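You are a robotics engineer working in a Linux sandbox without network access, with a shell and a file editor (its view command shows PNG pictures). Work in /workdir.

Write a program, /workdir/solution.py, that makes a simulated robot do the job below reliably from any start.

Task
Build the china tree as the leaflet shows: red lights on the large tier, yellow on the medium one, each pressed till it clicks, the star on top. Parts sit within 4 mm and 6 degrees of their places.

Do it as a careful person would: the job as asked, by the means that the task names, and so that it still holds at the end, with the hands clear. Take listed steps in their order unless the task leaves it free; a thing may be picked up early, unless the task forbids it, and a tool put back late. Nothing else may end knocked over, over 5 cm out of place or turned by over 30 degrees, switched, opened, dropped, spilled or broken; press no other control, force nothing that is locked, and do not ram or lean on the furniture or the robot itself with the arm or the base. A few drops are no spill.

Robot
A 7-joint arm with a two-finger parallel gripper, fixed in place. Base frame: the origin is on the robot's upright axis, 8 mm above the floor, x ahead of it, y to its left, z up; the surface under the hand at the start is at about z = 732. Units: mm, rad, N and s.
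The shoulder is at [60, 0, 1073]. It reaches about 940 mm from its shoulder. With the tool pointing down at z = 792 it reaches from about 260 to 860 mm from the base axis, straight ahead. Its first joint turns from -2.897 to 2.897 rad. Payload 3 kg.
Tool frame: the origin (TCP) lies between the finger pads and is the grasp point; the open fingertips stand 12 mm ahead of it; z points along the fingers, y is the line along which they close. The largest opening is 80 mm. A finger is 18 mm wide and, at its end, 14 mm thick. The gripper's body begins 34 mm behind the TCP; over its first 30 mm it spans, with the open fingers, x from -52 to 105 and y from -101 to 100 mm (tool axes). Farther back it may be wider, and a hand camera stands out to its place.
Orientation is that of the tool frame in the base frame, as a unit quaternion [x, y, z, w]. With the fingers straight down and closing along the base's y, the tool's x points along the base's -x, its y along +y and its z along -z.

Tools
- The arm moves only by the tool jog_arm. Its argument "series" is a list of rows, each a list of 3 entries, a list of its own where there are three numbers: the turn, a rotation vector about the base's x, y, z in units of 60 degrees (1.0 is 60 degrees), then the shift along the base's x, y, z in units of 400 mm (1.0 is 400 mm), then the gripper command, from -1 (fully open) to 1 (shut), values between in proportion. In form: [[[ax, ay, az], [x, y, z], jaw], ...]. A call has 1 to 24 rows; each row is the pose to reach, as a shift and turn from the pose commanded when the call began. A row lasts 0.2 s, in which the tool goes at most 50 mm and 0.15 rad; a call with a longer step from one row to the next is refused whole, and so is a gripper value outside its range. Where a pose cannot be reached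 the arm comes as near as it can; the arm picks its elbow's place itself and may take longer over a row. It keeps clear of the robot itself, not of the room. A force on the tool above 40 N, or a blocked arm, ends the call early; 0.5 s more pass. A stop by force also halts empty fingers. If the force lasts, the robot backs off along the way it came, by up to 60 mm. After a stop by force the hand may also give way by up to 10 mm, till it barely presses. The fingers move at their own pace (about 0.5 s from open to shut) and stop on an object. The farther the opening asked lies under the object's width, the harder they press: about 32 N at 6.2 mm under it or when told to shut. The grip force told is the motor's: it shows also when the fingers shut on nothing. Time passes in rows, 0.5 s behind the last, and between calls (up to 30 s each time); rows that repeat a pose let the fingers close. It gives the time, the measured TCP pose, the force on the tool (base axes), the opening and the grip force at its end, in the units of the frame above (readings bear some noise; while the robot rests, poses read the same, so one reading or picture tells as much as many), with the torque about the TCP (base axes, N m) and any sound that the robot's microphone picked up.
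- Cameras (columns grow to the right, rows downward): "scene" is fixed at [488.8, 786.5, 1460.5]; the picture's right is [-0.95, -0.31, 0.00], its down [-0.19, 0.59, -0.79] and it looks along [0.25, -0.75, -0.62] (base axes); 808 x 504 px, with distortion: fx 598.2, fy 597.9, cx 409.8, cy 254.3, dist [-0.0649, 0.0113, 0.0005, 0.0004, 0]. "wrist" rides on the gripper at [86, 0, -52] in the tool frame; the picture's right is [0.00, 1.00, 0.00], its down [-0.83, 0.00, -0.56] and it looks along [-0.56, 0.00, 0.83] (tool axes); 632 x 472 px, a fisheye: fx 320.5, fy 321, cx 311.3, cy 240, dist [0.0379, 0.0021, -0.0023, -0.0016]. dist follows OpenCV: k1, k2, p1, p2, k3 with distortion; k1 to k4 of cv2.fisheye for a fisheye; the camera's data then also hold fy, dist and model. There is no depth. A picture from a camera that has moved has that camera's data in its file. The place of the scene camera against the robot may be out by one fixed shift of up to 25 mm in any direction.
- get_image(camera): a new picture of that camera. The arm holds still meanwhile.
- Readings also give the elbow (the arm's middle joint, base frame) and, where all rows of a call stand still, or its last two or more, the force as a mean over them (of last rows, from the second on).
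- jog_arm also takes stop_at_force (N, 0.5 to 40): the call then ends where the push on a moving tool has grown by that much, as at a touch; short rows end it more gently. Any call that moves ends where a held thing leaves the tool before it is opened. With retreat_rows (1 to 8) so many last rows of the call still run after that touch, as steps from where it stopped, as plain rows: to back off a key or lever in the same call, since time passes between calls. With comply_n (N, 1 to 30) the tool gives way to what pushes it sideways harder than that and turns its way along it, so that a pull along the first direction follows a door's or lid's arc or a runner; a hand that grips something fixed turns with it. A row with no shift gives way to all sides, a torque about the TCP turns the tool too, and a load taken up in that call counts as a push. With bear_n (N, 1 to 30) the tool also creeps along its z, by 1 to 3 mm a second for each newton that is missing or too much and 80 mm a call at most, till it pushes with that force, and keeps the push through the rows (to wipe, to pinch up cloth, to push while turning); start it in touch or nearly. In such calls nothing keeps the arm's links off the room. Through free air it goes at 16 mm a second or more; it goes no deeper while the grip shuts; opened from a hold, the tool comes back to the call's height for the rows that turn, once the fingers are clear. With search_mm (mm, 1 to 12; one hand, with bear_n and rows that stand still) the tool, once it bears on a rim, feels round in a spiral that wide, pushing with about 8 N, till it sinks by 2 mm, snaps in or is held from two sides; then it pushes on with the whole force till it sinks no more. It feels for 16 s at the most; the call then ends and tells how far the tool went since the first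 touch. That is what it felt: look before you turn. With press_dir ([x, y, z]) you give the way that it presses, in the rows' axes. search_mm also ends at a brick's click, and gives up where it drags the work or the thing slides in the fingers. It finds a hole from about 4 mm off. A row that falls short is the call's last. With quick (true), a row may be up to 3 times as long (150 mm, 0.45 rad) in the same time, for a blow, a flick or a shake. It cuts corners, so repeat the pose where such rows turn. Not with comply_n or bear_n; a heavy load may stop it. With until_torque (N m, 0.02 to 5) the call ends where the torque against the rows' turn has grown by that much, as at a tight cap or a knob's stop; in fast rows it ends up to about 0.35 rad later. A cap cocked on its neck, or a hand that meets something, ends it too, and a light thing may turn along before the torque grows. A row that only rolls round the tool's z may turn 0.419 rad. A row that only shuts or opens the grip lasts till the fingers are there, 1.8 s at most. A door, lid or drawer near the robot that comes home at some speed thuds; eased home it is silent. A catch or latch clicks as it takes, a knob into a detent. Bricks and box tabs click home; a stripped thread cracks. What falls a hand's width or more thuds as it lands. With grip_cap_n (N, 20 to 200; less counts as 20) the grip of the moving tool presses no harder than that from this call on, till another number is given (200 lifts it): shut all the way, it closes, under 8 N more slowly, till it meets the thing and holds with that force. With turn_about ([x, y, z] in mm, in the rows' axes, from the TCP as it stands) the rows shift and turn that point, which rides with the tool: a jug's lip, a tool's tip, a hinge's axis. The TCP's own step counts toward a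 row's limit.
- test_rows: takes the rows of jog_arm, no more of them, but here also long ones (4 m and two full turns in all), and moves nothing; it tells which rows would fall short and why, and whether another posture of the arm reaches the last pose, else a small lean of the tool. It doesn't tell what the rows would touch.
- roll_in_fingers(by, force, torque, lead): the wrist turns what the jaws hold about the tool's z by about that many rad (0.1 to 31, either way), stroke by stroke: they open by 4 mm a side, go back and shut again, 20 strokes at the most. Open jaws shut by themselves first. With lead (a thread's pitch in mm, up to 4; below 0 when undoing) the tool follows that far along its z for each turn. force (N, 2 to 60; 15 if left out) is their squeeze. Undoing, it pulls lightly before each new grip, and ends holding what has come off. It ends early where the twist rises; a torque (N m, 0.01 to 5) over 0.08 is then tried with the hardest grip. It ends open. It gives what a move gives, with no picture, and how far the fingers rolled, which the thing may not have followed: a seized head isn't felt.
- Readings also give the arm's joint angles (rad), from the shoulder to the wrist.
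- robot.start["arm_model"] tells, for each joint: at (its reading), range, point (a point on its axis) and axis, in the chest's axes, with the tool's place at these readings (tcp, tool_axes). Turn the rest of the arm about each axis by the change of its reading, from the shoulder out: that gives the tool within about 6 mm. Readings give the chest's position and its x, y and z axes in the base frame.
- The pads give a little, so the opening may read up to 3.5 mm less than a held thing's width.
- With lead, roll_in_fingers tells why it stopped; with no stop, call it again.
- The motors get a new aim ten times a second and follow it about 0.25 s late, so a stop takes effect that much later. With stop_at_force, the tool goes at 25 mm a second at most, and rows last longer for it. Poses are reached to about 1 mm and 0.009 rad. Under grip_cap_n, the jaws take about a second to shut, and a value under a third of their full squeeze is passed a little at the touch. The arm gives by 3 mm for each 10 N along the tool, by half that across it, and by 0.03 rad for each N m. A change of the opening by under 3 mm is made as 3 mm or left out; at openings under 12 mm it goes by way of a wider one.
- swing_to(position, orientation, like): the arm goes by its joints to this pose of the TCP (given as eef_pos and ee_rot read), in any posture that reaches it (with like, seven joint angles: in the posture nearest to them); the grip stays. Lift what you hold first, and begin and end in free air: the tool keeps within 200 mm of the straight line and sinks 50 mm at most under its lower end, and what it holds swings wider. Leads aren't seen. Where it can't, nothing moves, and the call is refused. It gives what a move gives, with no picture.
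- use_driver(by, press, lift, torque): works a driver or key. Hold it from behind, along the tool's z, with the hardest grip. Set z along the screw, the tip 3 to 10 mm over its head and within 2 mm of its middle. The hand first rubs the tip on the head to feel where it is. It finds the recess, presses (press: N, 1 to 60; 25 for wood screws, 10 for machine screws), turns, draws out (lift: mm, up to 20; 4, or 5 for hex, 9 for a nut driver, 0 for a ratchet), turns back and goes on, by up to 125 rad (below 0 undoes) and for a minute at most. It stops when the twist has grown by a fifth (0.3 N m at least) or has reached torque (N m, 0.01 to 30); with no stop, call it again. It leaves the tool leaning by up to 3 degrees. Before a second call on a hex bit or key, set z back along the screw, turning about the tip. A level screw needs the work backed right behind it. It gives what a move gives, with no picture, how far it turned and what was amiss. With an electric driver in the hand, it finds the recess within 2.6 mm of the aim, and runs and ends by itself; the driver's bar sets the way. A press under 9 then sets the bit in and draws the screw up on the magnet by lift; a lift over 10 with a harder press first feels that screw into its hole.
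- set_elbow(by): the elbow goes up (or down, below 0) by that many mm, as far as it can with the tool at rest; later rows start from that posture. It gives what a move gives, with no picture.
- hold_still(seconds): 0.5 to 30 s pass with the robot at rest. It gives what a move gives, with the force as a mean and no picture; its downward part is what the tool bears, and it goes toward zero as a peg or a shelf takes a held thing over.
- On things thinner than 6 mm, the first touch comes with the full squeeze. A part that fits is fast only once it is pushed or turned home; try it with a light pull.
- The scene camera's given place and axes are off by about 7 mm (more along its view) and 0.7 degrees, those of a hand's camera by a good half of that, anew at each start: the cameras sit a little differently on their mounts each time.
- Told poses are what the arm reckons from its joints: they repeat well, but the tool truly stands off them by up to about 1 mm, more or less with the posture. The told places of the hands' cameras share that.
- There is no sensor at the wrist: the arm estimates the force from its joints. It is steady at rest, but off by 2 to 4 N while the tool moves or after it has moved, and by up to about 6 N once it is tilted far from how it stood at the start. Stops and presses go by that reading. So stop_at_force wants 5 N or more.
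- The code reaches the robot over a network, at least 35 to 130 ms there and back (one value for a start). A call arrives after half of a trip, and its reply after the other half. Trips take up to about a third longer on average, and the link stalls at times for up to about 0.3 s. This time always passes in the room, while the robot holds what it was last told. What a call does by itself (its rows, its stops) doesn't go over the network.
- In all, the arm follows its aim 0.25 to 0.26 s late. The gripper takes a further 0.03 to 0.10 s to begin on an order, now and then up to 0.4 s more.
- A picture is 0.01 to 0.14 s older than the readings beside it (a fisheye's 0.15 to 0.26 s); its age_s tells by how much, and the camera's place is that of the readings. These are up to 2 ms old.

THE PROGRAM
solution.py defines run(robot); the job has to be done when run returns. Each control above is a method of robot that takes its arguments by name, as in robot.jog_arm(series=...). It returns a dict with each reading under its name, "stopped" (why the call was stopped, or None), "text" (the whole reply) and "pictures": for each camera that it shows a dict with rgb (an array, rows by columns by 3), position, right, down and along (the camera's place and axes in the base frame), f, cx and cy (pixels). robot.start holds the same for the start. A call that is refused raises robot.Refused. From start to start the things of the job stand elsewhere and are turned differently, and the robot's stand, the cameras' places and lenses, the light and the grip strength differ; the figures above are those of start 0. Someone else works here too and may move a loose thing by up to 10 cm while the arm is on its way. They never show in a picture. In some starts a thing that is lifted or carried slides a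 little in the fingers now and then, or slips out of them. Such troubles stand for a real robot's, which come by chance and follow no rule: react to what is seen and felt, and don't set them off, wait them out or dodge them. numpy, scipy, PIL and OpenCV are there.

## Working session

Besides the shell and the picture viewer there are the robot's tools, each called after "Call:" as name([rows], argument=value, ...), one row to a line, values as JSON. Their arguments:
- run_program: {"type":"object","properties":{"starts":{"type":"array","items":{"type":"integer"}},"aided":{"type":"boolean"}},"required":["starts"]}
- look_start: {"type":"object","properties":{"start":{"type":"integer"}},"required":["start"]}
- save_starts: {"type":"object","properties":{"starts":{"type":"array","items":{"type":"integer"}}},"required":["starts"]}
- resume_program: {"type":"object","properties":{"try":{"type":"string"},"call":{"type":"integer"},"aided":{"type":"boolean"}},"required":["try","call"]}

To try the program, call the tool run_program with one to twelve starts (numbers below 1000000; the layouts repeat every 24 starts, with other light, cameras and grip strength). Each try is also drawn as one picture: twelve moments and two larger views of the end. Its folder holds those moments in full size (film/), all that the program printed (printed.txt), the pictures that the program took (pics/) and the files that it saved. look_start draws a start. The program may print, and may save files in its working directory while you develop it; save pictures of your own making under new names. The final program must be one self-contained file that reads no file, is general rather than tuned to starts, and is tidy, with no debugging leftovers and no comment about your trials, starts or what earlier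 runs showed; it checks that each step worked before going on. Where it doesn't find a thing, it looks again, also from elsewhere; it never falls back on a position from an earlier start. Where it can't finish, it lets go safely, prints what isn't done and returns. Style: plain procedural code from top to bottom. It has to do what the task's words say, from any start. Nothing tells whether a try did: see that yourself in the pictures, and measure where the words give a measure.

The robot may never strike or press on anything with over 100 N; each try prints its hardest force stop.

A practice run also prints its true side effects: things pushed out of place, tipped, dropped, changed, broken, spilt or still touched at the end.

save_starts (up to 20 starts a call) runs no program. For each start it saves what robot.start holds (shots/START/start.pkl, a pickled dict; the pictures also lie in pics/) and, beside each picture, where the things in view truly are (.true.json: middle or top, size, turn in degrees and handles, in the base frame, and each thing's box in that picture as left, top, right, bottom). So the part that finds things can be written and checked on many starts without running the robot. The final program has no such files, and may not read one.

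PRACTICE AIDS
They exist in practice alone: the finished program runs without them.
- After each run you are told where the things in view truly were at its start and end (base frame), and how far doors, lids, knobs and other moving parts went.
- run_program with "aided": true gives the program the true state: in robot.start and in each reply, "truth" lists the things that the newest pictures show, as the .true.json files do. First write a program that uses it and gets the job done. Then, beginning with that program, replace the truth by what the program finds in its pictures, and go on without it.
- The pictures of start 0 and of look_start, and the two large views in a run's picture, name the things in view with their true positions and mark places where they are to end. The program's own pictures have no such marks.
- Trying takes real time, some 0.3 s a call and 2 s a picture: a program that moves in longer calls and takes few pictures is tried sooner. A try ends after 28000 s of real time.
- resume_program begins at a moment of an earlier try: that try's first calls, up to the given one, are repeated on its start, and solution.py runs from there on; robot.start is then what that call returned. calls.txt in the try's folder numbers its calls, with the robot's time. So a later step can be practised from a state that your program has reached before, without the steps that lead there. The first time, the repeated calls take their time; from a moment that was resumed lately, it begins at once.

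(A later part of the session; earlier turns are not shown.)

```bash
cd /workdir && cat src/c_hand.py src/d_move.py
```

```text
# ---------------------------------------------------------------- keeping clear of things

def box_points(xs, ys, zs):
    return np.stack(combinations(xs, ys, zs), -1).astype(float)


def finger_pieces(opening):
    """Points on the two pads and the two knuckles, in the tool frame."""
    pad = box_points([-9, 0, 9], [0, 7, 14], [FINGERTIP, 2, -8])
    knuckle = np.concatenate([box_points([-10, 10], [y - 10, y], [z])
                              for y, z in ((15, -8), (20, -17), (26, -26), (26, -35))])
    return [(piece + [0, opening / 2, 0]) * [1, side, 1] for piece in (pad, knuckle) for side in (-1, 1)]


def hand_points(opening):
    """Points of the whole hand in the tool frame, and the room that each needs round it."""
    pieces = [(np.concatenate(finger_pieces(opening)), 1),
              (box_points([-20, 0, 20], np.linspace(-100, 100, 15), [-35]), 4),
              (box_points([0], np.linspace(-80, 80, 9), [-60, -90]), 28),
              (box_points([-53, -33], [-17, 0, 17], [-47, -66, -84]), 4),
              (np.array([[x, y, z] for x, z in ((98, -51), (112, -71), (77, -65), (55, -82)) for y in (-14, 0, 14)]), 4),
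              (box_points([0], [0], [-140, -175, -210]), 56),
              (box_points([0], [-65], [-135]), 34)]
    return np.concatenate([p for p, _ in pieces]), np.concatenate([np.full(len(p), room) for p, room in pieces])


def profile_distances(kind):
    radius, height = np.mgrid[:260, :260]
    solid = height <= np.interp(radius, *PROFILE[kind], right=-1)
    return ndimage.distance_transform_edt(~solid) - ndimage.distance_transform_edt(solid)


PROFILE_DISTANCE = {kind: profile_distances(kind) for kind in PROFILE}


def distance_to(part, points):
    local = (points - part["pos"]) @ part["axes"]
    radius, height = np.hypot(local[..., 0], local[..., 1]), local[..., 2]
    if part["kind"] in PROFILE:
        return PROFILE_DISTANCE[part["kind"]][tuple(np.clip(np.rint([radius, height]), 0, 259).astype(int))]
    if part["kind"] in LIGHTS:
        body = np.hypot(radius, height - np.clip(height, 3, 15)) - LIGHT_RADIUS
        return np.minimum(body, np.hypot(radius, height - np.clip(height, -8, 24)) - 3)
    size = BLOCK_SIZE if part["kind"] == "block" else np.array([50, 10, 54])
    beyond = abs(local - size[2] / 2 * UP) - size / 2
    return np.linalg.norm(np.maximum(beyond, 0), axis=-1) + np.minimum(beyond.max(-1), 0)


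def all_parts():
    named = [world[kind] for kind in (*PROFILE, "block", "star") if kind in world]
    return [part for part in named + world["lights"] if part["state"] != "held"]


def map_lookup(values, points):
    cell = np.rint((points - world["map corner"]) / 10).astype(int)[..., :values.ndim]
    return values[tuple(np.moveaxis(np.clip(cell, 0, np.array(values.shape) - 1), -1, 0))]


def room_to_edge(points):
    """How far these points are inside the bare table top."""
    return map_lookup(world["table map"], points)


def distance_to_all(points, ignore=()):
    distance = map_lookup(world["room map"], points)
    low, high = points.reshape(-1, 3).min(0), points.reshape(-1, 3).max(0)
    for part in all_parts():
        near = np.linalg.norm(part["pos"] - np.clip(part["pos"], low, high)) < (60 if part["kind"] in LIGHTS else 200)
        if near and not any(part is other for other in ignore):
            distance = np.minimum(distance, distance_to(part, points))
    return distance


def in_sight(cameras, spot):
    rays = spot + unit(cameras - spot)[..., None, :] * np.arange(16, 200, 4.0)[:, None]
    lying = [light for light in world["lights"] if light["state"] == "loose"]
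    return distance_to_all(rays, lying).min(-1) > 0.5


def map_room(pictures):
    """Carve the space over the table: a point that is seen against bare table or floor is empty."""
    grid = level_grid(world["centre"], 800, 10)
    known = np.min([distance_to(part, grid * [1, 1, 0] + part["pos"] * UP) for part in all_parts()], 0) < 40
    bare = ndimage.binary_closing(np.fmax.reduce(looks_like(pictures, "wood", grid)) > 0.5, iterations=2) | known
    labels, _ = ndimage.label(ndimage.binary_opening(bare, iterations=2))
    bare = labels == np.bincount(labels[known]).argmax()
    solid = ~bare & (apart(grid, arm["shoulder"]) > 500)
    layers = []
    for height in range(0, 300, 10):
        points = grid[solid] + height * UP
        wood, warm, red = (looks_like(pictures, colour, points) for colour in ("wood", "teak", "red"))
        empty = ((wood > 0.7) | (warm > 0.9) & (red < 0.6)).any(0)
        solid[solid] = ~empty & ~np.isnan(wood).all(0) if height == 0 else ~empty
        layers.append(ndimage.binary_opening(solid, np.ones((2, 2))))
    voxels = np.pad(np.stack(layers, -1), ((0, 0), (0, 0), (0, 14)))
    world["map corner"] = grid[0, 0]
    world["table map"] = 10 * ndimage.distance_transform_edt(bare)
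    world["room map"] = 10 * ndimage.distance_transform_edt(~voxels) - 14


def hand_gap(positions, axes, opening, ignore=()):
    """The free room round the hand at each pose; the table counts only where the body would touch it."""
    local, room = hand_points(opening)
    points = positions[:, None] + local @ axes.transpose(0, 2, 1)
    gap = (distance_to_all(points, ignore) - room).min(1)
    over_table = (points[..., 2] - world["table"] - room)[:, room > 1].min(1)
    return np.where(over_table < -1, -1, gap)


def arm_gap(joints):
    """The free room round the wrist and the forearm."""
    _, _, pivots, axes = forward(joints)
    elbow, wrist = pivots[:, 3], pivots[:, 5]
    points = np.stack([wrist + 60 * axes[:, 5], wrist - 60 * axes[:, 5]]
                      + [wrist + share * (elbow - wrist) for share in (0, 0.2, 0.4, 0.6)], 1)
    return np.minimum(distance_to_all(points), points[..., 2] - world["table"]).min(1) - 75


# ---------------------------------------------------------------- the arm's postures

def forward(joints):
    """The tool's place and axes, and each joint's pivot and axis, for rows of joint angles."""
    rotation, shift = np.eye(3), np.zeros((len(joints), 3))
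    pivots, axes = [], []
    for pivot, axis, angle in zip(arm["pivots"], arm["joint axes"], (joints - arm["model angles"]).T):
        pivots.append(rotation @ pivot + shift)
        rotation = rotation @ turn(np.outer(angle, axis))
        axes.append(rotation @ axis)
        shift = pivots[-1] - rotation @ pivot
    return rotation @ arm["model tcp"] + shift, rotation @ arm["model axes"], np.stack(pivots, 1), np.stack(axes, 1)


def inverse(positions, axes, joints=None):
    """Joint angles, with the elbow up, for rows of tool poses, and which of the poses are reached."""
    low, high = arm["limits"]
    if joints is None:
        joints = np.tile([0, 0.5, 0, 1.9, 0, 0.7, 0], (len(positions), 1))
        joints[:, 0] = heading(positions - 200 * axes[:, :, 2] - arm["shoulder"])
        yaw = np.arctan2(-axes[:, 1, 0] - axes[:, 0, 1], axes[:, 1, 1] - axes[:, 0, 0])
        middle = (low[6] + high[6]) / 2
        joints[:, 6] = middle + wrap(joints[:, 0] - yaw - middle)
    joints = np.clip(joints, low, high)
    for _ in range(30):
        tcp, tool, pivots, joint_axes = forward(joints)
        error = np.hstack([(positions - tcp) / 400, Rotation.from_matrix(axes @ tool.transpose(0, 2, 1)).as_rotvec()])
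        effect = np.concatenate([np.cross(joint_axes, tcp[:, None] - pivots) / 400, joint_axes], 2)
        ease = np.clip(np.minimum(joints - low, high - joints) / 0.15, 0.02, 1) * [1, 1, 0.05, 1, 1, 1, 1]
        eased = effect * ease[..., None]
        step = (eased @ np.linalg.solve(effect.transpose(0, 2, 1) @ eased + 2e-4 * np.eye(6), error[..., None]))[..., 0]
        joints = np.clip(joints + step / np.maximum(1, abs(step).max(1, keepdims=True) / 0.4), low, high)
    return joints, np.linalg.norm(error, axis=1) < 0.003


def rank(positions, axes, cost, opening, hover, ignore=(), near=None):
    """The poses that the hand can come down to from a height of hover, the best first."""
    positions = np.broadcast_to(positions, (len(axes), 3))
    index = np.flatnonzero(np.linalg.norm(positions - 207 * axes[:, :, 2] - arm["shoulder"], axis=1) < 810)
    if len(index):
        gap = hand_gap(positions[index], axes[index], opening, ignore)
        index, gap = index[gap > 0], gap[gap > 0]
    if not len(index):
        return []
    positions, axes, cost = positions[index], axes[index], np.broadcast_to(cost, len(axes))[index]
    below, reached = inverse(positions, axes)
    above, reached_above = inverse(positions + hover * UP, axes, below)
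    good = reached & reached_above & (abs(above - below).max(1) < 0.7) & (arm_gap(below) > 0)
    good &= hand_gap(positions + hover * UP, axes, 80, ignore) > 0
    near = np.array(arm["reading"]["joint angles"]) if near is None else near
    low, high = arm["limits"]
    cost = (cost + 4 * ramp(gap, 10, 0) ** 2 + 3 * abs(below[:, 2]) + 3 * ramp(below[:, 3], 1.2, 0.8)
            + 2 * ramp(np.minimum(below - low, high - below)[:, 4:].min(1), 0.3, 0)
            + abs(above - near) @ [0.1, 0.1, 0.1, 0.1, 0.3, 0.3, 0.2])
    return [{"pos": positions[i], "axes": axes[i], "hover": hover, "joints": above[i], "cost": cost[i], "index": index[i]}
            for i in np.argsort(cost) if good[i]]


def best(poses, purpose):
    if not poses:
        raise Trouble("no room or reach to " + purpose)
    return poses[0]


# ---------------------------------------------------------------- moving

def begin(robot):
    start, model = robot.start, robot.start["arm_model"]
    chest, origin = np.array(start["chest axes"], float), np.array(start["chest position"], float)
    limits = np.array(model["range"], float).T + [[0.12], [-0.12]]
    limits[0, 3] = 0.8
    for state in (arm, eye, world):
        state.clear()
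    arm.update({"robot": robot, "reading": start, "opening": 80.0, "held": None, "limits": limits,
                "pivots": np.array(model["point"]) @ chest + origin, "joint axes": unit(np.array(model["axis"]) @ chest),
                "model angles": np.array(model["at"]), "model tcp": np.array(model["tcp"]) @ chest + origin,
                "model axes": Rotation.from_matrix((np.array(model["tool_axes"]) @ chest).T).as_matrix()})
    arm["shoulder"] = arm["pivots"][0]
    arm["pos"], arm["axes"] = tool_pose()
    eye["mount"] = np.zeros(6)
    world.update({"table": TABLE_ABOUT, "lights": [], "stand offset": np.zeros(3)})


def tool_pose():
    return np.array(arm["reading"]["eef_pos"], float), Rotation.from_quat(arm["reading"]["ee_rot"]).as_matrix()


def note(reply):
    """Keep a reading, carry the held part along in the model, and notice when it is gone."""
    arm["reading"] = reply
    if arm["held"]:
        part, (position, axes) = arm["held"], tool_pose()
        part["pos"], part["axes"] = position + axes @ arm["held pos"], axes @ arm["held axes"]
        if reply["gripper_width"] < 0.3 * arm["held width"] or "left the tool" in (reply["stopped"] or ""):
            part["state"], arm["held"] = "loose", None
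            arm["pos"], arm["axes"] = position, axes
            raise Trouble(f"the {part['kind']} part slipped out of the fingers")


def move(position, axes=None, opening=None, pace=40.0, force=None):
    """Go straight to a pose, pace mm a row. With a force, stop at a touch and tell whether there was one."""
    axes = arm["axes"] if axes is None else axes
    arm["opening"] = arm["opening"] if opening is None else opening
    shift = position - arm["pos"]
    rotation = Rotation.from_matrix(axes @ arm["axes"].T).as_rotvec()
    count = int(np.clip(np.ceil(max(np.linalg.norm(shift) / pace, np.linalg.norm(rotation) / 0.1)), 1, 24))
    rows = [[(rotation * share / (60 * DEG)).tolist(), (shift * share / 400).tolist(), float(1 - arm["opening"] / 40)]
            for share in np.arange(1, count + 1) / count]
    reply = arm["robot"].jog_arm(series=rows, **({"stop_at_force": force} if force else {}))
    touched = "as was asked" in (reply["stopped"] or "")
    if touched:
        position = arm["pos"] + unit(shift) * (unit(shift) @ (reply["eef_pos"] - arm["pos"]))
    arm["pos"], arm["axes"] = np.array(position, float), axes
    note(reply)
    if reply["stopped"] and not touched or np.linalg.norm(reply["eef_pos"] - arm["pos"]) > 8:
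        arm["pos"], arm["axes"] = tool_pose()
        raise Trouble(f"the hand was held up ({reply['stopped']})")
    return touched


def rise(by, **options):
    return move(arm["pos"] + by * UP, **options)


def set_opening(opening):
    move(arm["pos"], opening=opening)


def feel_down(height, beyond, force=6.0, slack=1.5):
    """Lower the tool gently till it touches, expecting that at this height; tell how far above it ends."""
    for _ in range(4):
        before = arm["pos"][2]
        touched = rise(height - beyond - before, pace=3.0, force=force)
        if not touched or arm["pos"][2] < height + slack or before - arm["pos"][2] < 1:
            break
    return tool_pose()[0][2] - height


def held_points():
    part = arm["held"]
    if part["kind"] in PROFILE:
        points = (level(circle(24)) * np.linspace(0, PROFILE[part["kind"]][0][-1], 5)[:, None, None]).reshape(-1, 3)
    else:
        points = box_points([-5, 5], [-5, 5], [-STEM[part["kind"]], 8, 27])
    return points @ arm["held axes"].T + arm["held pos"]


def path_gap(joints):
    positions, axes, _, _ = forward(joints)
    gap = min(hand_gap(positions, axes, 80).min(), arm_gap(joints).min() + 10)
    lowest = held_points() if arm["held"] else finger_pieces(80)[0]
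    points = positions[:, None] + np.concatenate([lowest, hand_points(80)[0]]) @ axes.transpose(0, 2, 1)
    return min(gap, distance_to_all(points[:, :len(lowest)]).min(), points[..., 2].min() - world["table"] - 10)


def travel(pose):
    """Go up as far as is needed, swing over, and come down to hover over the pose."""
    ends = np.array([arm["pos"], pose["pos"] + pose["hover"] * UP])
    axes = np.array([arm["axes"], pose["axes"]])
    joints = np.array([arm["reading"]["joint angles"], pose["joints"]])
    for floor in world["table"] + np.arange(60, 480, 20):
        raised = np.maximum(ends, [-np.inf, -np.inf, floor])
        joints, reached = inverse(raised, axes, joints)
        raised[~reached] = forward(joints)[0][~reached]
        if path_gap(np.linspace(*joints, 40)) > 15:
            break
    else:
        raise Trouble("no free way for the arm")
    if raised[0, 2] > ends[0, 2] + 0.5:
        move(raised[0], pace=25)
    if not arm["held"] and arm["opening"] < 80:
        set_opening(80)
    reply = arm["robot"].swing_to(position=raised[1].tolist(), like=joints[1].tolist(),
                                  orientation=Rotation.from_matrix(axes[1]).as_quat().tolist())
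    arm["pos"], arm["axes"] = raised[1], axes[1]
    note(reply)
    if reply["stopped"]:
        arm["pos"], arm["axes"] = tool_pose()
        raise Trouble(f"the arm was held up ({reply['stopped']})")
    if raised[1, 2] > ends[1, 2] + 0.5:
        move(ends[1], pace=25)


def take_picture():
    note(arm["robot"].hold_still(seconds=0.5))
    raw = arm["robot"].get_image(camera="wrist")["pictures"]["wrist"]
    return develop(raw, *tool_pose(), arm["reading"]["gripper_width"])


def look_down_on(point, distance):
    """Take a picture of a point from as nearly above it as can be."""
    azimuth, tilt, farther = combinations(circle(12), np.array([-50, -36, -22, -8]) * DEG, [0, 50, 100])
    axes = tool_axes(azimuth, tilt)
    ahead = CAMERA + np.outer(distance + farther, [-np.sin(22 * DEG), 0, np.cos(22 * DEG)])
    positions = point - np.einsum("nij,nj->ni", axes, ahead)
    travel(best(rank(positions, axes, 8 * abs(tilt + 22 * DEG) + farther / 40, 80, 0), "look"))
    return take_picture()


def hold(part):
    position, axes = tool_pose()
    part["state"] = "held"
    arm.update({"held": part, "held pos": (part["pos"] - position) @ axes, "held axes": axes.T @ part["axes"],
                "held width": arm["reading"]["gripper_width"]})


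def grasp(part, position, axes, opening, width, touch=False):
    """Come down from the hover, to a touch of the fingertips if asked, and shut on the part."""
    move(position + 35 * UP, axes, opening, pace=20)
    if feel_down(position[2], 3 if touch else 0) > 2.5:
        rise(30)
        raise Trouble(f"something is in the way at the {part['kind']} part")
    if touch:
        part["pos"][2] += tool_pose()[0][2] - position[2]
        rise(1.0)
    set_opening(0)
    if not -4 < arm["reading"]["gripper_width"] - width < 2.5:
        set_opening(opening)
        rise(30)
        raise Trouble(f"the fingers missed the {part['kind']} part")
    hold(part)


def release(state, widen=12.0):
    arm["held"]["state"], arm["held"] = state, None
    set_opening(min(80, arm["reading"]["gripper_width"] + widen))


def tool_for(position, axes):
    """The tool pose(s) that bring the held part to the given pose(s)."""
    tool = axes @ arm["held axes"].T
    return position - tool @ arm["held pos"], tool


def peck(position, axes, depth, offsets, force=6.0, slack=2.0):
    """Lower the held part into a seat of this depth, trying one sideways offset after another."""
    for offset in offsets:
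        move(position + offset + (depth + 4) * UP, axes, pace=20)
        if feel_down(position[2], 4, force, slack) < slack:
            return offset
        rise(max(position[2] + depth + 4 - arm["pos"][2], 4))
    raise Trouble(f"the {arm['held']['kind']} part does not go into its seat")


def search_pattern(along, across, azimuth=0.0):
    """Offsets in an ellipse with these half axes, the nearest first."""
    row, column = combinations(np.arange(-4, 5), np.arange(-6, 7))
    offsets = 1.6 * np.stack([column + row % 2 / 2, row * 0.87, 0 * row], -1)
    size = np.hypot(offsets[:, 0] / along, offsets[:, 1] / across)
    return offsets[np.argsort(size)[:np.sum(size <= 1)]] @ turn_z(azimuth).T
```

```bash
cd /workdir && cat src/e_survey.py
```

```text
# ---------------------------------------------------------------- getting to know the table

def work_direction():
    """The heading from the shoulder to the green parts, by the fixed camera."""
    scene = arm["robot"].start["pictures"]["scene"]
    red, green, blue = np.moveaxis(cv2.blur(scene["rgb"], (5, 5)) + 4.0, -1, 0)
    rows, columns = np.nonzero((green > 1.25 * red) & (green > 1.15 * blue))
    rays = np.stack([(columns - scene["cx"]) / scene["f"], (rows - scene["cy"]) / scene["f"], np.ones(len(rows))], -1)
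    rays = rays @ np.array([scene["right"], scene["down"], scene["along"]])
    rays = rays[rays[:, 2] < -0.1]
    spots = scene["position"] + rays * (world["table"] + 30 - scene["position"][2]) / rays[:, 2:] - arm["shoulder"]
    spots = spots[np.hypot(spots[:, 0], spots[:, 1]) < 950]
    if len(spots) < 200:
        return heading(arm["pos"] - arm["shoulder"])
    return np.percentile(heading(spots), [2, 98]).mean()


def overview(stations):
    """Pictures from high over the table; a station is a distance and an angle from the work direction."""
    pictures = []
    for distance, angle in stations:
        azimuth = world["direction"] + angle * DEG
        position = arm["shoulder"] * [1, 1, 0] + distance * level(azimuth) + (world["table"] + 350) * UP
        poses = rank(position, tool_axes(np.array([azimuth + np.pi]), -0.55), 0, 80, 0)
        if poses:
            travel(poses[0])
            pictures.append(take_picture())
    return pictures


def find_large_parts(pictures):
    """Find the block and whatever china stands loose; tell what is not found."""
    missing = []
    for kind in ("block", *PROFILE):
        if kind not in world or world[kind]["state"] == "loose":
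            part = find_shape(kind, pictures, world["centre"], 650)
            if part is None:
                missing.append(kind)
            elif kind not in world or apart(part["pos"], world[kind]["pos"]) > 8 or world[kind]["pos"][2] > part["pos"][2] + 8:
                view = [min(pictures, key=lambda p: apart(p["position"], part["pos"]))]
                set_pose(world.setdefault(kind, part), face_sockets(align(part, view), view))
    return missing


def find_loose_lights(pictures):
    """Find the lights that lie about; tell the colours of which too few are found."""
    world["lights"] = [light for light in world["lights"] if light["state"] != "loose"]
    for colour in LIGHTS:
        lying = find_lights(colour, pictures, world["centre"] + LIGHT_RADIUS * UP, 750)
        world["lights"] += lying[:4 - len(lights_of(colour))]
    return [colour for colour in LIGHTS if len(lights_of(colour)) < 4]


def lights_of(colour, *states):
    return [light for light in world["lights"] if light["kind"] == colour and (light["state"] in states or not states)]


def set_pose(part, found):
    """Give a part a new pose, and take along what stands in it or is built with it."""
    state = "standing" if part["kind"] == "block" else "fitted" if part["state"] == "fitted" else None
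    for other in all_parts():
        if other["state"] == state and other is not part:
            if other.get("holder") == part["kind"]:
                other["pos"] = on_part(found, (other["pos"] - part["pos"]) @ part["axes"])
                other["axes"] = found["axes"] @ part["axes"].T @ other["axes"]
            elif apart(found["pos"], part["pos"]) > 8:
                other["pos"] = other["pos"] + (found["pos"] - part["pos"]) * [1, 1, 0]
    part["pos"], part["axes"] = found["pos"], found["axes"]


def measure(part, picture):
    """Measure the block, the plinth or a tier in a close picture; tell how far it is from where it was."""
    kind = part["kind"]
    freedom = {"plinth": (3, 3, 0, 0, 0, 0), "block": (3, 3, 3, 0, 0, 2)}.get(kind, (3, 3, 1, 0.5, 0.5, 3))
    found, _, quality = fit(part, [picture], freedom)
    if quality < (0.8 if kind == "block" else 0.7):
        upright = dict(part, axes=turn_z(yaw_of(part)))
        for rough in (upright, find_shape(kind, [picture], part["pos"], 120)):
            if rough:
                other, _, other_quality = fit(align(rough, [picture]), [picture], freedom)
                if other_quality > quality + 0.05:
                    found, quality = other, other_quality
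    if quality < 0.55:
        raise Trouble(f"the {kind} part is not where it was")
    if part["state"] == "loose":
        found = face_sockets(found, [picture])
    elif kind in RIM_RADIUS:
        lobes = round((yaw_of(part) - yaw_of(found)) / (45 * DEG))
        found["axes"] = found["axes"] @ turn_z(lobes * 45 * DEG)
    moved = apart(found["pos"], part["pos"])
    set_pose(part, found)
    return moved


def free_spots(room):
    """Places on the table, in easy reach, with this much room round them."""
    spots = level_grid(world["centre"], 600, 25).reshape(-1, 3)
    spots = spots[(abs(apart(spots, arm["shoulder"]) - 540) < 180) & (room_to_edge(spots) > max(room, 70))]
    return spots[distance_to_all(spots + 5 * UP) > room]


def touch_table():
    """Feel the table's height with the shut fingers, near the block."""
    spots = free_spots(50)
    spots = spots[np.argsort(apart(spots, world["block"]["pos"]))[:40]]
    axes = tool_axes(heading(spots - arm["shoulder"]) + np.pi, 0)
    pose = best(rank(spots + FINGERTIP * UP, axes, apart(spots, world["block"]["pos"]) / 100, 20, 60), "feel the table")
    travel(pose)
    rise(-25, opening=14, pace=8)
    above = feel_down(pose["pos"][2] - 35, 0)
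    if above < 1.5:
        raise Trouble("the table is not felt")
    set_table(tool_pose()[0][2] - FINGERTIP)


def set_table(height):
    change = (height - world["table"]) * UP
    for part in all_parts():
        part["pos"] = part["pos"] + change
    world.update({"table": height, "centre": world["centre"] + change, "map corner": world["map corner"] + change})


def calibrate():
    """Turn the hand over the block's holes to learn how the camera sits; see what stands in the holes."""
    block = world["block"]
    measure(block, look_down_on(block["pos"], 230))
    height, block["pos"][2] = block["pos"][2], world["table"]
    set_table(height)
    world["star"] = dict(new_part("star", on_part(block, STAR_HOLE), block["axes"], "standing"), holder="block")
    touch_table()
    position = on_part(block, BLOCK_HOLES.mean(0)) + 90 * UP
    pictures, places = [], []
    for azimuth in heading(position - arm["shoulder"]) + np.array([2.8, 0.8, -1.2]):
        travel(best(rank(position, tool_axes(np.array([azimuth]), 0), 0, 80, 0), "look at the block"))
        pictures.append(take_picture())
        measure(block, pictures[-1])
        places.append(block["pos"])
    equations = [np.hstack([np.eye(3), -picture["axes"].T]) for picture in pictures] + [[[0, 0, 9, 0, 0, 0]]]
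    answer = np.linalg.lstsq(np.concatenate(equations), np.append(places, 9 * world["table"]), rcond=None)[0]
    eye["mount"][:3] += answer[3:]
    found, eye["mount"], quality = fit(dict(block, pos=answer[:3]), pictures, (3, 3, 0, 0.1, 0.1, 2),
                                       mount_freedom=(4, 4, 4, 0.5, 0.5, 0.5))
    if quality < 0.7 or np.linalg.norm(eye["mount"][:3]) > 22:
        eye["mount"] = np.zeros(6)
        raise Trouble("the views of the block do not agree")
    set_pose(block, found)
    find_standing_lights(pictures)


def find_standing_lights(pictures):
    world["lights"] = [light for light in world["lights"] if light["state"] != "standing"]
    for hole in on_part(world["block"], BLOCK_HOLES):
        for colour in LIGHTS:
            if stands_in(colour, pictures, hole):
                world["lights"].append(dict(new_part(colour, hole, np.eye(3), "standing"), holder="block"))


def survey():
    """Look over the whole table, and farther afield if something is missing."""
    if "direction" not in world:
        world["direction"] = work_direction()
        world["centre"] = arm["shoulder"] * [1, 1, 0] + 620 * level(world["direction"]) + world["table"] * UP
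        world.update({"map corner": world["centre"], "room map": np.arange(-150.0, 300, 10).reshape(1, 1, -1)})
    pictures = []
    for stations in ([(500, 0), (500, -30), (720, -22), (720, 0), (720, 22), (500, 30)],
                     [(650, 48), (480, 65), (420, 15), (420, -15), (480, -65), (650, -48), (800, -12), (800, 12)]):
        pictures += overview(stations)
        missing = find_large_parts(pictures)
        if "block" in missing:
            continue
        if not eye["mount"].any():
            map_room(pictures)
            calibrate()
            missing = find_large_parts(pictures)
        map_room(pictures)
        missing += find_loose_lights(pictures)
        if not missing:
            return
    if not eye["mount"].any() or any(kind not in world for kind in PROFILE):
        raise Trouble("not found: " + ", ".join(missing))
```

```bash
cd /workdir && cat src/f_job.py
```

```text
# ---------------------------------------------------------------- the plinth and the tiers

def plan_china(part, targets):
    """A grasp on the part's neck with which it can be put at one of the targets (position, axes)."""
    width, height = NECK[part["kind"]]
    azimuth, tilt = combinations(circle(24), np.array([-40, -32, -24, -16, -8, 0, 8, 16]) * DEG)
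    grasps = rank(on_part(part, np.outer(height + 5 * abs(tilt), UP)), part["axes"] @ tool_axes(azimuth, tilt),
                  4 * abs(tilt) + 4 * np.maximum(tilt, 0), width + 20, 70, [part])
    positions, axes = (np.array(column) for column in zip(*targets))
    plans = []
    for pick in grasps[:12]:
        tools = axes @ part["axes"].T @ pick["axes"]
        places = rank(positions + axes @ part["axes"].T @ (pick["pos"] - part["pos"]), tools, 0, width + 20, 70,
                      [part], pick["joints"])
        plans += [(pick, place) for place in places[:1]]
    plans.sort(key=lambda plan: plan[0]["cost"] + 2 * plan[1]["cost"])
    return best(plans, f"move the {part['kind']} part")


def take_china(part, targets):
    """Take the plinth or a tier by its neck, and give the planned pose for putting it down."""
    for _ in range(4):
        pick, place = plan_china(part, targets)
        travel(pick)
        before = dict(part)
        moved = measure(part, take_picture())
        turned = wrap(yaw_of(part) - yaw_of(before))
        if moved < 10 and abs(turned) < 10 * DEG:
            width = NECK[part["kind"]][0]
            grasp(part, pick["pos"] + part["pos"] - before["pos"], pick["axes"], width + 20, width)
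            arm["held pos"][1] = 0
            return place
    raise Trouble(f"the {part['kind']} part does not stay put")


def place_plinth():
    """Draw the plinth a little nearer if it stands at the end of the arm's reach."""
    plinth = world["plinth"]
    measure(plinth, look_down_on(plinth["pos"], 230))
    too_far = min(apart(plinth["pos"], arm["shoulder"]) - 715, 42 - plinth.get("drawn", 0))
    inward = unit((arm["shoulder"] - plinth["pos"]) * [1, 1, 0])
    for shift in np.arange(too_far, 12, -8):
        for angle in np.array([0, 20, -20, 40, -40]) * DEG:
            target = plinth["pos"] + shift * turn_z(angle) @ inward
            if distance_to_all(target + 74 * level(circle(60)) + 8 * UP, [plinth]).min() > 8:
                take_china(plinth, [(target, plinth["axes"])])
                plinth["drawn"] = 42
                position, _ = tool_for(target, plinth["axes"])
                rise(6)
                move(position + 6 * UP, pace=10)
                feel_down(position[2], 3, 9)
                return release("loose", 20)


def seat_of(kind):
    """Where a tier belongs: position, yaw, and the turn after which it looks the same."""
    below = world[RESTS_ON[kind]]
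    yaw = heading(below["pos"] - arm["shoulder"]) if kind == "large" else yaw_of(below)
    return below["pos"] + SEAT_HEIGHT[kind] * UP, yaw + 45 * DEG, (45 if kind == "small" else 90) * DEG


def is_seated(kind):
    tier, (position, yaw, period) = world[kind], seat_of(kind)
    in_line = kind == "large" or abs(wrap(yaw_of(tier) - yaw, period)) < 3.5 * DEG
    return np.linalg.norm(tier["pos"] - position) < 3.5 and lean_of(tier) < 3 * DEG and in_line


def seat_tier(kind, yaws=None):
    """Put a tier on the part below it, or lift it and put it back if it sits badly or is to be turned."""
    tier, below = world[kind], world[RESTS_ON[kind]]
    for _ in range(3):
        if tier["state"] == "loose":
            measure(below, look_down_on(below["pos"], 230))
        position, yaw, period = seat_of(kind)
        targets = [(position, turn_z(angle)) for angle in (yaw + np.arange(0, 6.28, period) if yaws is None else yaws)]
        place = take_china(tier, targets)
        lights = [light for light in world["lights"] if light["state"] == "fitted" and light["holder"] == kind]
        in_tier = [(light["pos"] - tier["pos"]) @ tier["axes"] for light in lights]
        depth = PROFILE[below["kind"]][1][0] - SEAT_HEIGHT[kind]
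        travel(dict(place, hover=depth + 18))
        found, _, quality = fit(tier, [take_picture()], (3, 3, 3, 2, 2, 3), reaches=(14, 6, 3, 2))
        if quality > 0.55:
            tier.update(found)
            hold(tier)
        peck(*tool_for(*targets[place["index"]]), depth, search_pattern(3.5, 3.5), force=9)
        release("fitted", 20)
        below["state"] = "fitted"
        for light, local in zip(lights, in_tier):
            light["pos"] = on_part(tier, local)
        rise(70, pace=25)
        set_opening(80)
        measure(tier, take_picture())
        if is_seated(kind):
            return
    raise Trouble(f"the {kind} tier does not sit well")


# ---------------------------------------------------------------- the lights

def light_grasps(light):
    """Ways to take a lying light, as arrays: position, axes, cost and whether it is taken end to end.
    The first way is the one that leans over its tip."""
    tilts = np.array([0, -45, -35, -25, -12, 12, 24]) * DEG
    ways = [(0, -PICK_LEAN, 13, 0)]
    ways += [(quarter, tilt, along, 0) for quarter in (0, 2) for tilt in tilts for along in (7, 2, 12)]
    ways += [(quarter, tilt, 8.5, aside) for quarter in (1, 3) for tilt in tilts for aside in (0, -4, 4)]
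    quarter, tilt, along, aside = np.array(ways).T
    axis = light["axes"][:, 2]
    azimuth = heading(axis) + quarter * np.pi / 2
    height = FINGERTIP * np.cos(tilt) + 9 * abs(np.sin(tilt)) - LIGHT_RADIUS
    back = aside - 3 * np.sin(tilt)
    back[0] = 0
    positions = light["pos"] + np.outer(along, axis) + back[:, None] * level(azimuth) + np.outer(height, UP)
    endwise = quarter % 2 == 1
    return positions, tool_axes(azimuth, tilt), abs(tilt) + abs(along - 7) / 5 + abs(aside) / 3 + 5 * endwise, endwise


def leaning_grasp(light):
    positions, axes, _, _ = light_grasps(light)
    return [pose for pose in rank(positions[:1], axes[:1], 0, 22, 85, [light]) if pose["cost"] < 5]


def refind(light, picture):
    """Find a lying light again in a close picture; tell whether it still lies as it did."""
    others = [middle_of(other) for other in lights_of(light["kind"]) if other is not light]
    found = [new for new in find_lights(light["kind"], [picture], middle_of(light), 140)
             if all(apart(middle_of(new), other) > 8 for other in others)]
    if not found:
        raise Trouble(f"a {light['kind']} light is not where it was")
    new = min(found, key=lambda new: apart(middle_of(new), middle_of(light)))
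    same = apart(middle_of(new), middle_of(light)) < 4 and new["axes"][:, 2] @ light["axes"][:, 2] > np.cos(8 * DEG)
    light.update(pos=new["pos"], axes=new["axes"])
    return same


def plan_laying(light, position, axes):
    """Where to lay a light, held by the tool at this pose, so that it is easy to take with a leaning hand."""
    block, spots = world["block"], free_spots(42)
    cost = (apart(spots, block["pos"]) / 300 + 3 * ramp(distance_to(block, spots), 130, 60)
            + 3 * ramp(apart(spots, world["plinth"]["pos"]), 260, 140) + 2 * ramp(room_to_edge(spots), 160, 70))
    index, yaw = combinations(np.argsort(cost)[:30], circle(12))
    laid_axes = turn_z(yaw) @ turn([0, np.pi / 2, 0])
    laid = spots[index] + LIGHT_RADIUS * UP - 8.5 * level(yaw)
    over, leaning, _, _ = light_grasps(new_part(light["kind"], np.zeros(3), turn([0, np.pi / 2, 0])))
    wrists = laid + 130 * level(yaw)
    cost = cost[index] + 3 * ramp(apart(wrists, world["plinth"]["pos"]), 260, 160)
    picks = rank(laid + turn_z(yaw) @ over[0], turn_z(yaw) @ leaning[0], cost, 40, 85, [light])[:60]
    chosen = [pick["index"] for pick in picks]
    if not chosen:
        return []
    axis = light["axes"][:, 2]
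    flatten = turn(np.arcsin(axis[2]) * unit(np.cross(UP, axis)))
    turns = turn_z(yaw[chosen] - heading(axis)) @ flatten
    return rank(laid[chosen] + turns @ (position - light["pos"]), turns @ axes, [pick["cost"] for pick in picks],
                50, 45, [light])


def lay_down(light):
    pose = best(plan_laying(light, *tool_pose()), "lay a light down")
    travel(pose)
    move(pose["pos"] + 14 * UP, pace=20)
    feel_down(pose["pos"][2], 3)
    release("loose")
    light["pos"][2] = world["table"] + LIGHT_RADIUS
    rise(20, pace=10)


def move_aside(light):
    """Take a light whichever way it can be taken, and lay it in the open."""
    for _ in range(4):
        positions, axes, cost, endwise = light_grasps(light)
        ways = []
        for group, opening, extra in ((~endwise, 24, 0), (~endwise, 17, 1.5), (endwise, 46, 0)):
            ways += [dict(pose, index=np.flatnonzero(group)[pose["index"]], opening=opening)
                     for pose in rank(positions[group], axes[group], cost[group] + extra, opening, 85, [light])]
        pose = best(sorted(ways, key=lambda way: way["cost"]), f"take a {light['kind']} light")
        travel(pose)
        if refind(light, take_picture()):
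            positions, axes, _, _ = light_grasps(light)
            way = pose["index"]
            grasp(light, positions[way], axes[way], pose["opening"], 37 if endwise[way] else 12.4, touch=True)
            return lay_down(light)
    raise Trouble(f"a {light['kind']} light does not stay put")


def clear_round_plinth():
    """Take away the lights that the growing tree would cover or shut in."""
    for colour in LIGHTS:
        for light in lights_of(colour, "loose"):
            offset = middle_of(light) - world["plinth"]["pos"]
            outward = unit((world["plinth"]["pos"] - arm["shoulder"]) * [1, 1, 0])
            if apart(offset, outward * np.clip(offset @ outward, 0, 200)) < 175:
                move_aside(light)


def plan_standing(light):
    """Poses in which a light, taken with the leaning hand, stands upright in a free hole of the block."""
    standing = [other["pos"] for other in world["lights"] if other["state"] == "standing"]
    holes = [i for i, hole in enumerate(on_part(world["block"], BLOCK_HOLES)) if all(apart(hole, s) > 10 for s in standing)]
    hole, azimuth = combinations(holes, yaw_of(world["block"]) + circle(36))
    positions = on_part(world["block"], BLOCK_HOLES[hole]) - 8.7 * level(azimuth) + 15.2 * UP
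    poses = rank(positions, tool_axes(azimuth, np.full(len(hole), np.pi / 2 - PICK_LEAN)), 0, 22, 80,
                 [light, world["block"]], np.array([0, 0, 0, 2, 0, 0.7, -0.8]))
    camera = box_points([85, 98, 112], [-14, 0, 14], [-51])
    return [dict(pose, hole=hole[pose["index"]], azimuth=azimuth[pose["index"]]) for pose in poses
            if distance_to(world["block"], camera @ pose["axes"].T + pose["pos"]).min() > 8]


def check_held(part, picture):
    """Measure a held light across the camera's view; tell how far its end is from where it should be."""
    end = on_part(part, -STEM[part["kind"]] * UP)
    sideways = tool_pose()[1][:, 1]
    across = unit(np.cross(end - camera_pose(picture)[0], sideways))
    frame = np.stack([sideways, across, np.cross(sideways, across)], 1)
    found, _, quality = fit(part, [picture], (1, 2, 0, 0, 0, 2), frame, reaches=(10, 4, 2))
    shift = on_part(found, -STEM[part["kind"]] * UP) - end
    part["pos"] = part["pos"] + shift
    hold(part)
    return abs(shift @ across) if quality > 0.3 else np.inf


def stand_up(light):
    """Take a lying light with the hand leaning over its tip, turn it upright and leave it in the block."""
    for _ in range(8):
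        if not plan_standing(light):
            lying = [other for other in world["lights"] if other["state"] == "loose" and other is not light]
            move_aside(best(sorted(lying, key=lambda other: apart(other["pos"], world["block"]["pos"])), "use the block"))
        elif not leaning_grasp(light):
            move_aside(light)
        else:
            travel(leaning_grasp(light)[0])
            if refind(light, take_picture()):
                break
    else:
        raise Trouble(f"a {light['kind']} light cannot be taken")
    positions, axes, _, _ = light_grasps(light)
    grasp(light, positions[0], axes[0], 22, 12.4, touch=True)
    for _ in range(3):
        pose = best(plan_standing(light), "stand a light in the block")
        travel(pose)
        picture = take_picture()
        if measure(world["block"], picture) < 5:
            break
    check_held(light, picture)
    hole = on_part(world["block"], BLOCK_HOLES[pose["hole"]])
    position = tool_pose()[0] + hole + 2.2 * UP - light["pos"]
    facing = turn_z(pose["azimuth"])
    offsets = facing @ world["stand offset"] + search_pattern(5, 1.7, pose["azimuth"])
    world["stand offset"] = peck(position, pose["axes"], 8, offsets, slack=3.5) @ facing
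    release("standing", 9)
    light.update(pos=hole, axes=np.eye(3), holder="block")
    rise(30, pace=10)


def take_from_block(part, height, tilt, azimuths, width):
    """Take a standing light or the star from above, this far over its shoulder."""
    block = world["block"]
    for _ in range(3):
        axes = tool_axes(yaw_of(block) + azimuths, np.full(len(azimuths), tilt))
        pose = best(rank(part["pos"] + height * UP, axes, 0, width + 10, 70, [part]), "reach into the block")
        travel(pose)
        picture = take_picture()
        if measure(block, picture) < 5:
            break
    if not stands_in(part["kind"], [picture], part["pos"]):
        part["state"] = "loose"
        raise Trouble(f"the {part['kind']} part does not stand in the block")
    if part["kind"] in LIGHTS:
        raised = fit(part, [picture], (0, 0, 3, 1, 1, 0), reaches=(8, 3, 2))[0]["pos"][2] - part["pos"][2]
        part["pos"] = part["pos"] + (raised if raised > 1 else 0) * UP
    grasp(part, part["pos"] + height * UP, pose["axes"], width + 10, width)
    rise(18, pace=8)


def socket_poses(kind):
    """Poses for pressing a light into a tier's free sockets, with the hand's body just over the collar."""
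    tier = world[kind]
    height, tilt, sides = PRESS[kind]
    fitted = [light["pos"] for light in world["lights"] if light["state"] == "fitted"]
    free = [i for i, hole in enumerate(on_part(tier, sockets(kind))) if all(apart(hole, f) > 15 for f in fitted)]
    socket, side = combinations(free, sides)
    holes = on_part(tier, sockets(kind)[socket])
    axes = tool_axes(heading(tier["pos"] - holes) + side, np.full(len(side), tilt))
    poses = rank(holes + height * UP, axes, 0, 18, 35, [tier])
    return [dict(pose, socket=socket[pose["index"]]) for pose in poses]


def press_in(light, kind):
    """Press the held light into a free socket till it clicks."""
    tier = world[kind]
    for _ in range(3):
        pose = best(socket_poses(kind), "reach a socket")
        travel(pose)
        picture = take_picture()
        if measure(tier, picture) < 5:
            break
    for offset in search_pattern(3.3, 1.7, heading(pose["axes"][:, 0]))[:7]:
        if check_held(light, picture) > 2.5:
            raise Trouble("a light has slid in the fingers")
        hole = on_part(tier, sockets(kind)[pose["socket"]])
        position = tool_pose()[0] + hole - light["pos"] + offset
        move(position + 14 * UP, pace=10)
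        move(position - 6 * UP, pace=1.5, force=15)
        if "snap" in str(arm["reading"].get("heard")):
            release("fitted", 6)
            light.update(pos=hole, axes=np.eye(3), holder=kind)
            rise(25, pace=8)
            return
        rise(position[2] + 30 - arm["pos"][2], pace=5)
        picture = take_picture()
        measure(tier, picture)
    raise Trouble(f"a {light['kind']} light does not click")


def fit_lights(colour, kind):
    while len(lights_of(colour, "fitted")) < 4:
        if not socket_poses(kind):
            seat_tier(kind, [yaw_of(world[kind]) + np.pi])
        if not lights_of(colour, "standing"):
            lying = sorted(lights_of(colour, "loose"), key=lambda light: apart(light["pos"], world["block"]["pos"]))
            if not lying:
                raise Trouble(f"a {colour} light is missing")
            stand_up(lying[0])
        light = lights_of(colour, "standing")[0]
        take_from_block(light, *PRESS[kind][:2], circle(24), 12.4)
        press_in(light, kind)


# ---------------------------------------------------------------- the star

def star_poses(tilts):
    top = world["small"]["pos"] + SEAT_HEIGHT["star"] * UP
    azimuth, tilt = combinations(yaw_of(world["medium"]) + circle(4), tilts)
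    poses = rank(top + STAR_GRIP * UP, tool_axes(azimuth, tilt), 4 * abs(tilt), 20, 35, [world["star"]])
    return [dict(pose, tilt=tilt[pose["index"]]) for pose in poses]


def fit_star():
    star, small = world["star"], world["small"]
    tilt = best(star_poses(np.array([0, -10, -20]) * DEG), "reach the top")["tilt"]
    take_from_block(star, STAR_GRIP, tilt, circle(2), 7.5)
    pose = best(star_poses([tilt]), "reach the top")
    travel(pose)
    measure(small, take_picture())
    position = tool_pose()[0] + small["pos"] + SEAT_HEIGHT["star"] * UP - star["pos"]
    peck(position, pose["axes"], STEM["star"], search_pattern(5, 1.7, heading(pose["axes"][:, 0])), force=12)
    release("fitted")
    rise(60, pace=15)


# ---------------------------------------------------------------- the job

def put_away():
    """Set down whatever is in the hand."""
    part = arm["held"]
    if part and part["kind"] in LIGHTS:
        lay_down(part)
    elif part:
        raise Trouble("cannot put away")


def attempt(name, step, *arguments):
    """Do a step; after trouble, empty the hand, look over the table again and go on with it."""
    for tries in range(4):
        try:
            if tries:
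                put_away()
                if step is not survey:
                    survey()
            step(*arguments)
            return True
        except (Trouble, arm["robot"].Refused) as trouble:
            print(f"{name}: {trouble}")
    return False


def run(robot):
    begin(robot)
    steps = [("finding the parts", survey),
             ("clearing round the plinth", clear_round_plinth),
             ("the plinth", place_plinth),
             ("the large tier", seat_tier, "large"),
             ("the red lights", fit_lights, "red", "large"),
             ("the medium tier", seat_tier, "medium"),
             ("the yellow lights", fit_lights, "yellow", "medium"),
             ("the small tier", seat_tier, "small"),
             ("the star", fit_star)]
    while steps and attempt(*steps[0]):
        steps.pop(0)
    print("Not done: " + ", ".join(step[0] for step in steps) if steps else "The tree is built.")
```

```bash
cd /workdir && cat dev/debug.py dev/load.py mk.sh lg dev/sheet.py; ls runs
```

```text
# ======== development instrumentation (not part of the final program)
import time as _time, pickle as _pickle, traceback as _tb, builtins as _b
np.set_printoptions(precision=1, suppress=True, linewidth=200)
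_D = {'depth': 0, 'calls': 0, 'pics': [], 'truth': None}
def _log(*a):
    with open('log.txt', 'a') as f: _b.print(f"{_D['calls']:4d} " + ' ' * _D['depth'] + ' '.join(str(x) for x in a), file=f)
def _fmt(v):
    if isinstance(v, dict) and 'kind' in v: return f"{v['kind']}@{v['pos']}/{(heading(v['axes'][:,2]) if lean_of(v)>1 else yaw_of(v))/DEG:.1f}/{lean_of(v)/DEG:.1f}"
    if isinstance(v, dict) and 'joints' in v: return f"pose{v['pos']} q{v['joints']} c{v['cost']:.1f}"
    if isinstance(v, dict) or callable(v): return ''
    if isinstance(v, float): return f'{v:.2f}'
    if isinstance(v, np.ndarray): return str(v) if v.size <= 7 and v.ndim < 2 else ''
    if isinstance(v, list) and v and isinstance(v[0], dict): return f'<{len(v)}>'
    return str(v)[:60]
def _wrap(name, enter=True):
    f = globals()[name]
    def g(*a, **k):
        s = name + ' ' + ' '.join(_fmt(x) for x in a)
        if enter: _log(s)
        _D['depth'] += 1
        try: r = f(*a, **k)
        except Exception as e:
            _D['depth'] -= 1
            if not getattr(e, 'seen', 0): _log('!!', s, repr(e)); e.seen = 1
            raise
        _D['depth'] -= 1
        if not enter:
            x = ''
            if name in ('measure', 'refind', 'check_held'): s = name + ' ' + _fmt(a[0]); x = f"q{_D.get('q', 0):.2f} " + _true(a[0])
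            _log(s, '->', _fmt(r), x)
        return r
    globals()[name] = g
def _true(part):
    T = [t for t in _D['truth'] or [] if part['kind'] in t['name']]
    if not T: return ''
    c = on_part(part, {'plinth': 43.5, 'large': 39, 'medium': 37, 'small': 42, 'block': 10, 'star': 20.5}.get(part['kind'], 8.5) * UP)
    t = min(T, key=lambda t: np.linalg.norm(t['centre'] - c))
    return f"true{t['centre'] - c} y{t['yaw']} t{t['tilt']}"
for _n in 'survey calibrate clear_round_plinth place_plinth seat_tier fit_lights fit_star move_aside lay_down stand_up take_from_block press_in put_away take_china drag_out stand_star inspect'.split():
    if _n in globals(): _wrap(_n)
for _n in 'measure refind check_held feel_down peck travel set_table find_large_parts find_loose_lights is_seated'.split(): _wrap(_n, False)
_fit = fit
def fit(*a, **k):
    r = _fit(*a, **k); _D['q'] = r[2]; return r
class _Robot:
    def __init__(s, r): s.r = r; s.start = r.start; s.Refused = r.Refused
    def __getattr__(s, n):
        def f(**k):
            r = getattr(s.r, n)(**k); _D['calls'] += 1
            if n == 'get_image':
                _D['truth'] = r.get('truth'); c = dict(r['pictures'][k['camera']]); p, R = tool_pose()
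                c.update(tag=f"c{_D['calls']}", p=p, R=R, w=arm['reading']['gripper_width'], truth=r.get('truth'), eye=_pickle.loads(_pickle.dumps(eye)),
                         world=_pickle.loads(_pickle.dumps({k: v for k, v in world.items() if not k.endswith(' map')})))
                _D['pics'].append(c); _log('pic', len(_D['pics']) - 1)
            elif r.get('heard') or r['stopped'] and (k.get('stop_at_force', 0) > 9 or 'asked' not in r['stopped']):
                _log('*', r.get('heard'), (r['stopped'] or '')[:30], r['eef_pos'], r['wrist_force'], r['gripper_width'])
            _watch(n, k, r)
            return r
        return f
def _watch(n, k, r):
    T = r.get('truth'); O = _D.get('last'); _D['last'] = T
    if not T or not O or n == 'get_image' or len(T) != len(O): return
    for t, o in zip(T, O):
        d = np.subtract(t['centre'], o['centre'])
        if arm['held'] and arm['held']['kind'] in t['name'] and np.linalg.norm(o['centre'] - tool_pose()[0]) < 45:
            R = Rotation.from_quat(r['ee_rot']).as_matrix(); e = (t['centre'] - np.array(r['eef_pos'])) @ R - (o['centre'] - tool_pose()[0]) @ tool_pose()[1]
            if np.linalg.norm(e) > 1.9: _log('~~ in hand', n, t['name'][:6], e, t['yaw'], t['tilt'], r['gripper_width'])
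        elif np.linalg.norm(d) > 2.1 or abs(t['tilt'] - o['tilt']) > 2:
            _log('~~ moved', n, t['name'][:6], o['centre'], d, t['yaw'] - o['yaw'], t['tilt'], 'tcp', r['eef_pos'], r['gripper_width'])
_run = run
def run(robot):
    t = _time.time()
    try: _run(_Robot(robot))
    except Exception: _log(_tb.format_exc()); print(_tb.format_exc()[-600:])
    _log('end', _time.time() - t, _time.process_time(), eye['mount'])
    _pickle.dump(_D['pics'], open('pics.pkl', 'wb'))
    _pickle.dump((world, eye, {k: v for k, v in arm.items() if k != 'robot'}), open('state.pkl', 'wb'))
import glob,pickle,time,sys
for _f in sorted(glob.glob('/workdir/src/*.py')): exec(open(_f).read())
np.set_printoptions(precision=2,suppress=True,linewidth=170)
def load(d):
    global P
    P=pickle.load(open(f'runs/{d}/pics.pkl','rb')); w,e,a=pickle.load(open(f'runs/{d}/state.pkl','rb'))
    world.clear();world.update(w);eye.update(e);arm.update(a); return P
def at(i):
    c=P[i]; world.update(pickle.loads(pickle.dumps(c['world']))); eye.update(c['eye']); arm['reading']=dict(arm['reading'],eef_pos=c['p'],ee_rot=Rotation.from_matrix(c['R']).as_quat(),gripper_width=c['w']); return develop(c,c['p'],c['R'],c['w'])
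def draw(pic,parts=(),sc=2,crop=None,chan=None,pts=None):
    im=pic['rgb'][:,:,::-1].copy() if chan is None else np.dstack([(pic[chan]*255).clip(0,255).astype(np.uint8)]*3)
    im=cv2.resize(im,None,fx=sc,fy=sc,interpolation=cv2.INTER_CUBIC)
    L=[] if pts is None else [pts]
    for p in parts:
        _,cu,f=outlines(p,camera_pose(pic)[0]); L.append(cu[f])
    for X in L:
        for u in project(pic,X): cv2.circle(im,tuple(((u+.5)*sc-.5).round().astype(int)),1,(255,255,0),-1)
    if crop: im=im[int(crop[1]*sc):int(crop[3]*sc),int(crop[0]*sc):int(crop[2]*sc)]
    return im
def save(ims,nc=None):
    nc=nc or len(ims); h=max(i.shape[0] for i in ims); w=max(i.shape[1] for i in ims); ims=[np.pad(i,((0,h-i.shape[0]),(0,w-i.shape[1]),(0,0))) for i in ims]
    while len(ims)%nc: ims.append(ims[0]*0)
    cv2.imwrite('v/s.png',np.vstack([np.hstack(ims[k:k+nc]) for k in range(0,len(ims),nc)]))
#!/bin/bash
cd /workdir; cat src/*.py > solution.py; [ "$1" = final ] || cat dev/debug.py >> solution.py; python -c "import ast;ast.parse(open('solution.py').read())"
#!/bin/bash
# lg run [from] [to] [extra grep -v]
awk -v a=${2:-0} -v b=${3:-99999} '$1+0>=a && $1+0<=b || $1+0==0&&NR>3' /workdir/runs/$1/log.txt | grep -v -e travel -e ' pic ' -e find_large -e set_table -e put_away -e "${4:-zzz}" | sed 's/  */ /g' | cut -c1-190
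import sys,pickle,cv2,numpy as np
P=pickle.load(open(sys.argv[1],'rb')); idx=eval(sys.argv[2]); nc=int(sys.argv[3]); sc=float(sys.argv[4]) if len(sys.argv)>4 else 1
crop=eval(sys.argv[5]) if len(sys.argv)>5 else (0,0,632,472)
ims=[]
for i in idx:
    im=cv2.resize(P[i]['rgb'][:,:,::-1],(632,472))[crop[1]:crop[3],crop[0]:crop[2]]; im=cv2.resize(im,None,fx=sc,fy=sc,interpolation=cv2.INTER_CUBIC); cv2.putText(im,f"{i} {P[i].get('tag','')}",(4,14),0,.5,(255,255,0)); ims.append(im)
while len(ims)%nc: ims.append(ims[0]*0)
cv2.imwrite('v/s.png',np.vstack([np.hstack(ims[k:k+nc]) for k in range(0,len(ims),nc)]))
003_start15
004_start0
005_start0
006_start0
007_start0
008_start0
009_start0
010_start0
011_start0
011_start120
011_start24
011_start48
011_start72
011_start96
012_start0
013_start0
014_start0
015_start0
015_start1
015_start11
015_start12
015_start15
015_start16
015_start2
015_start3
015_start8
015_start9
016_start0
017_start0
```

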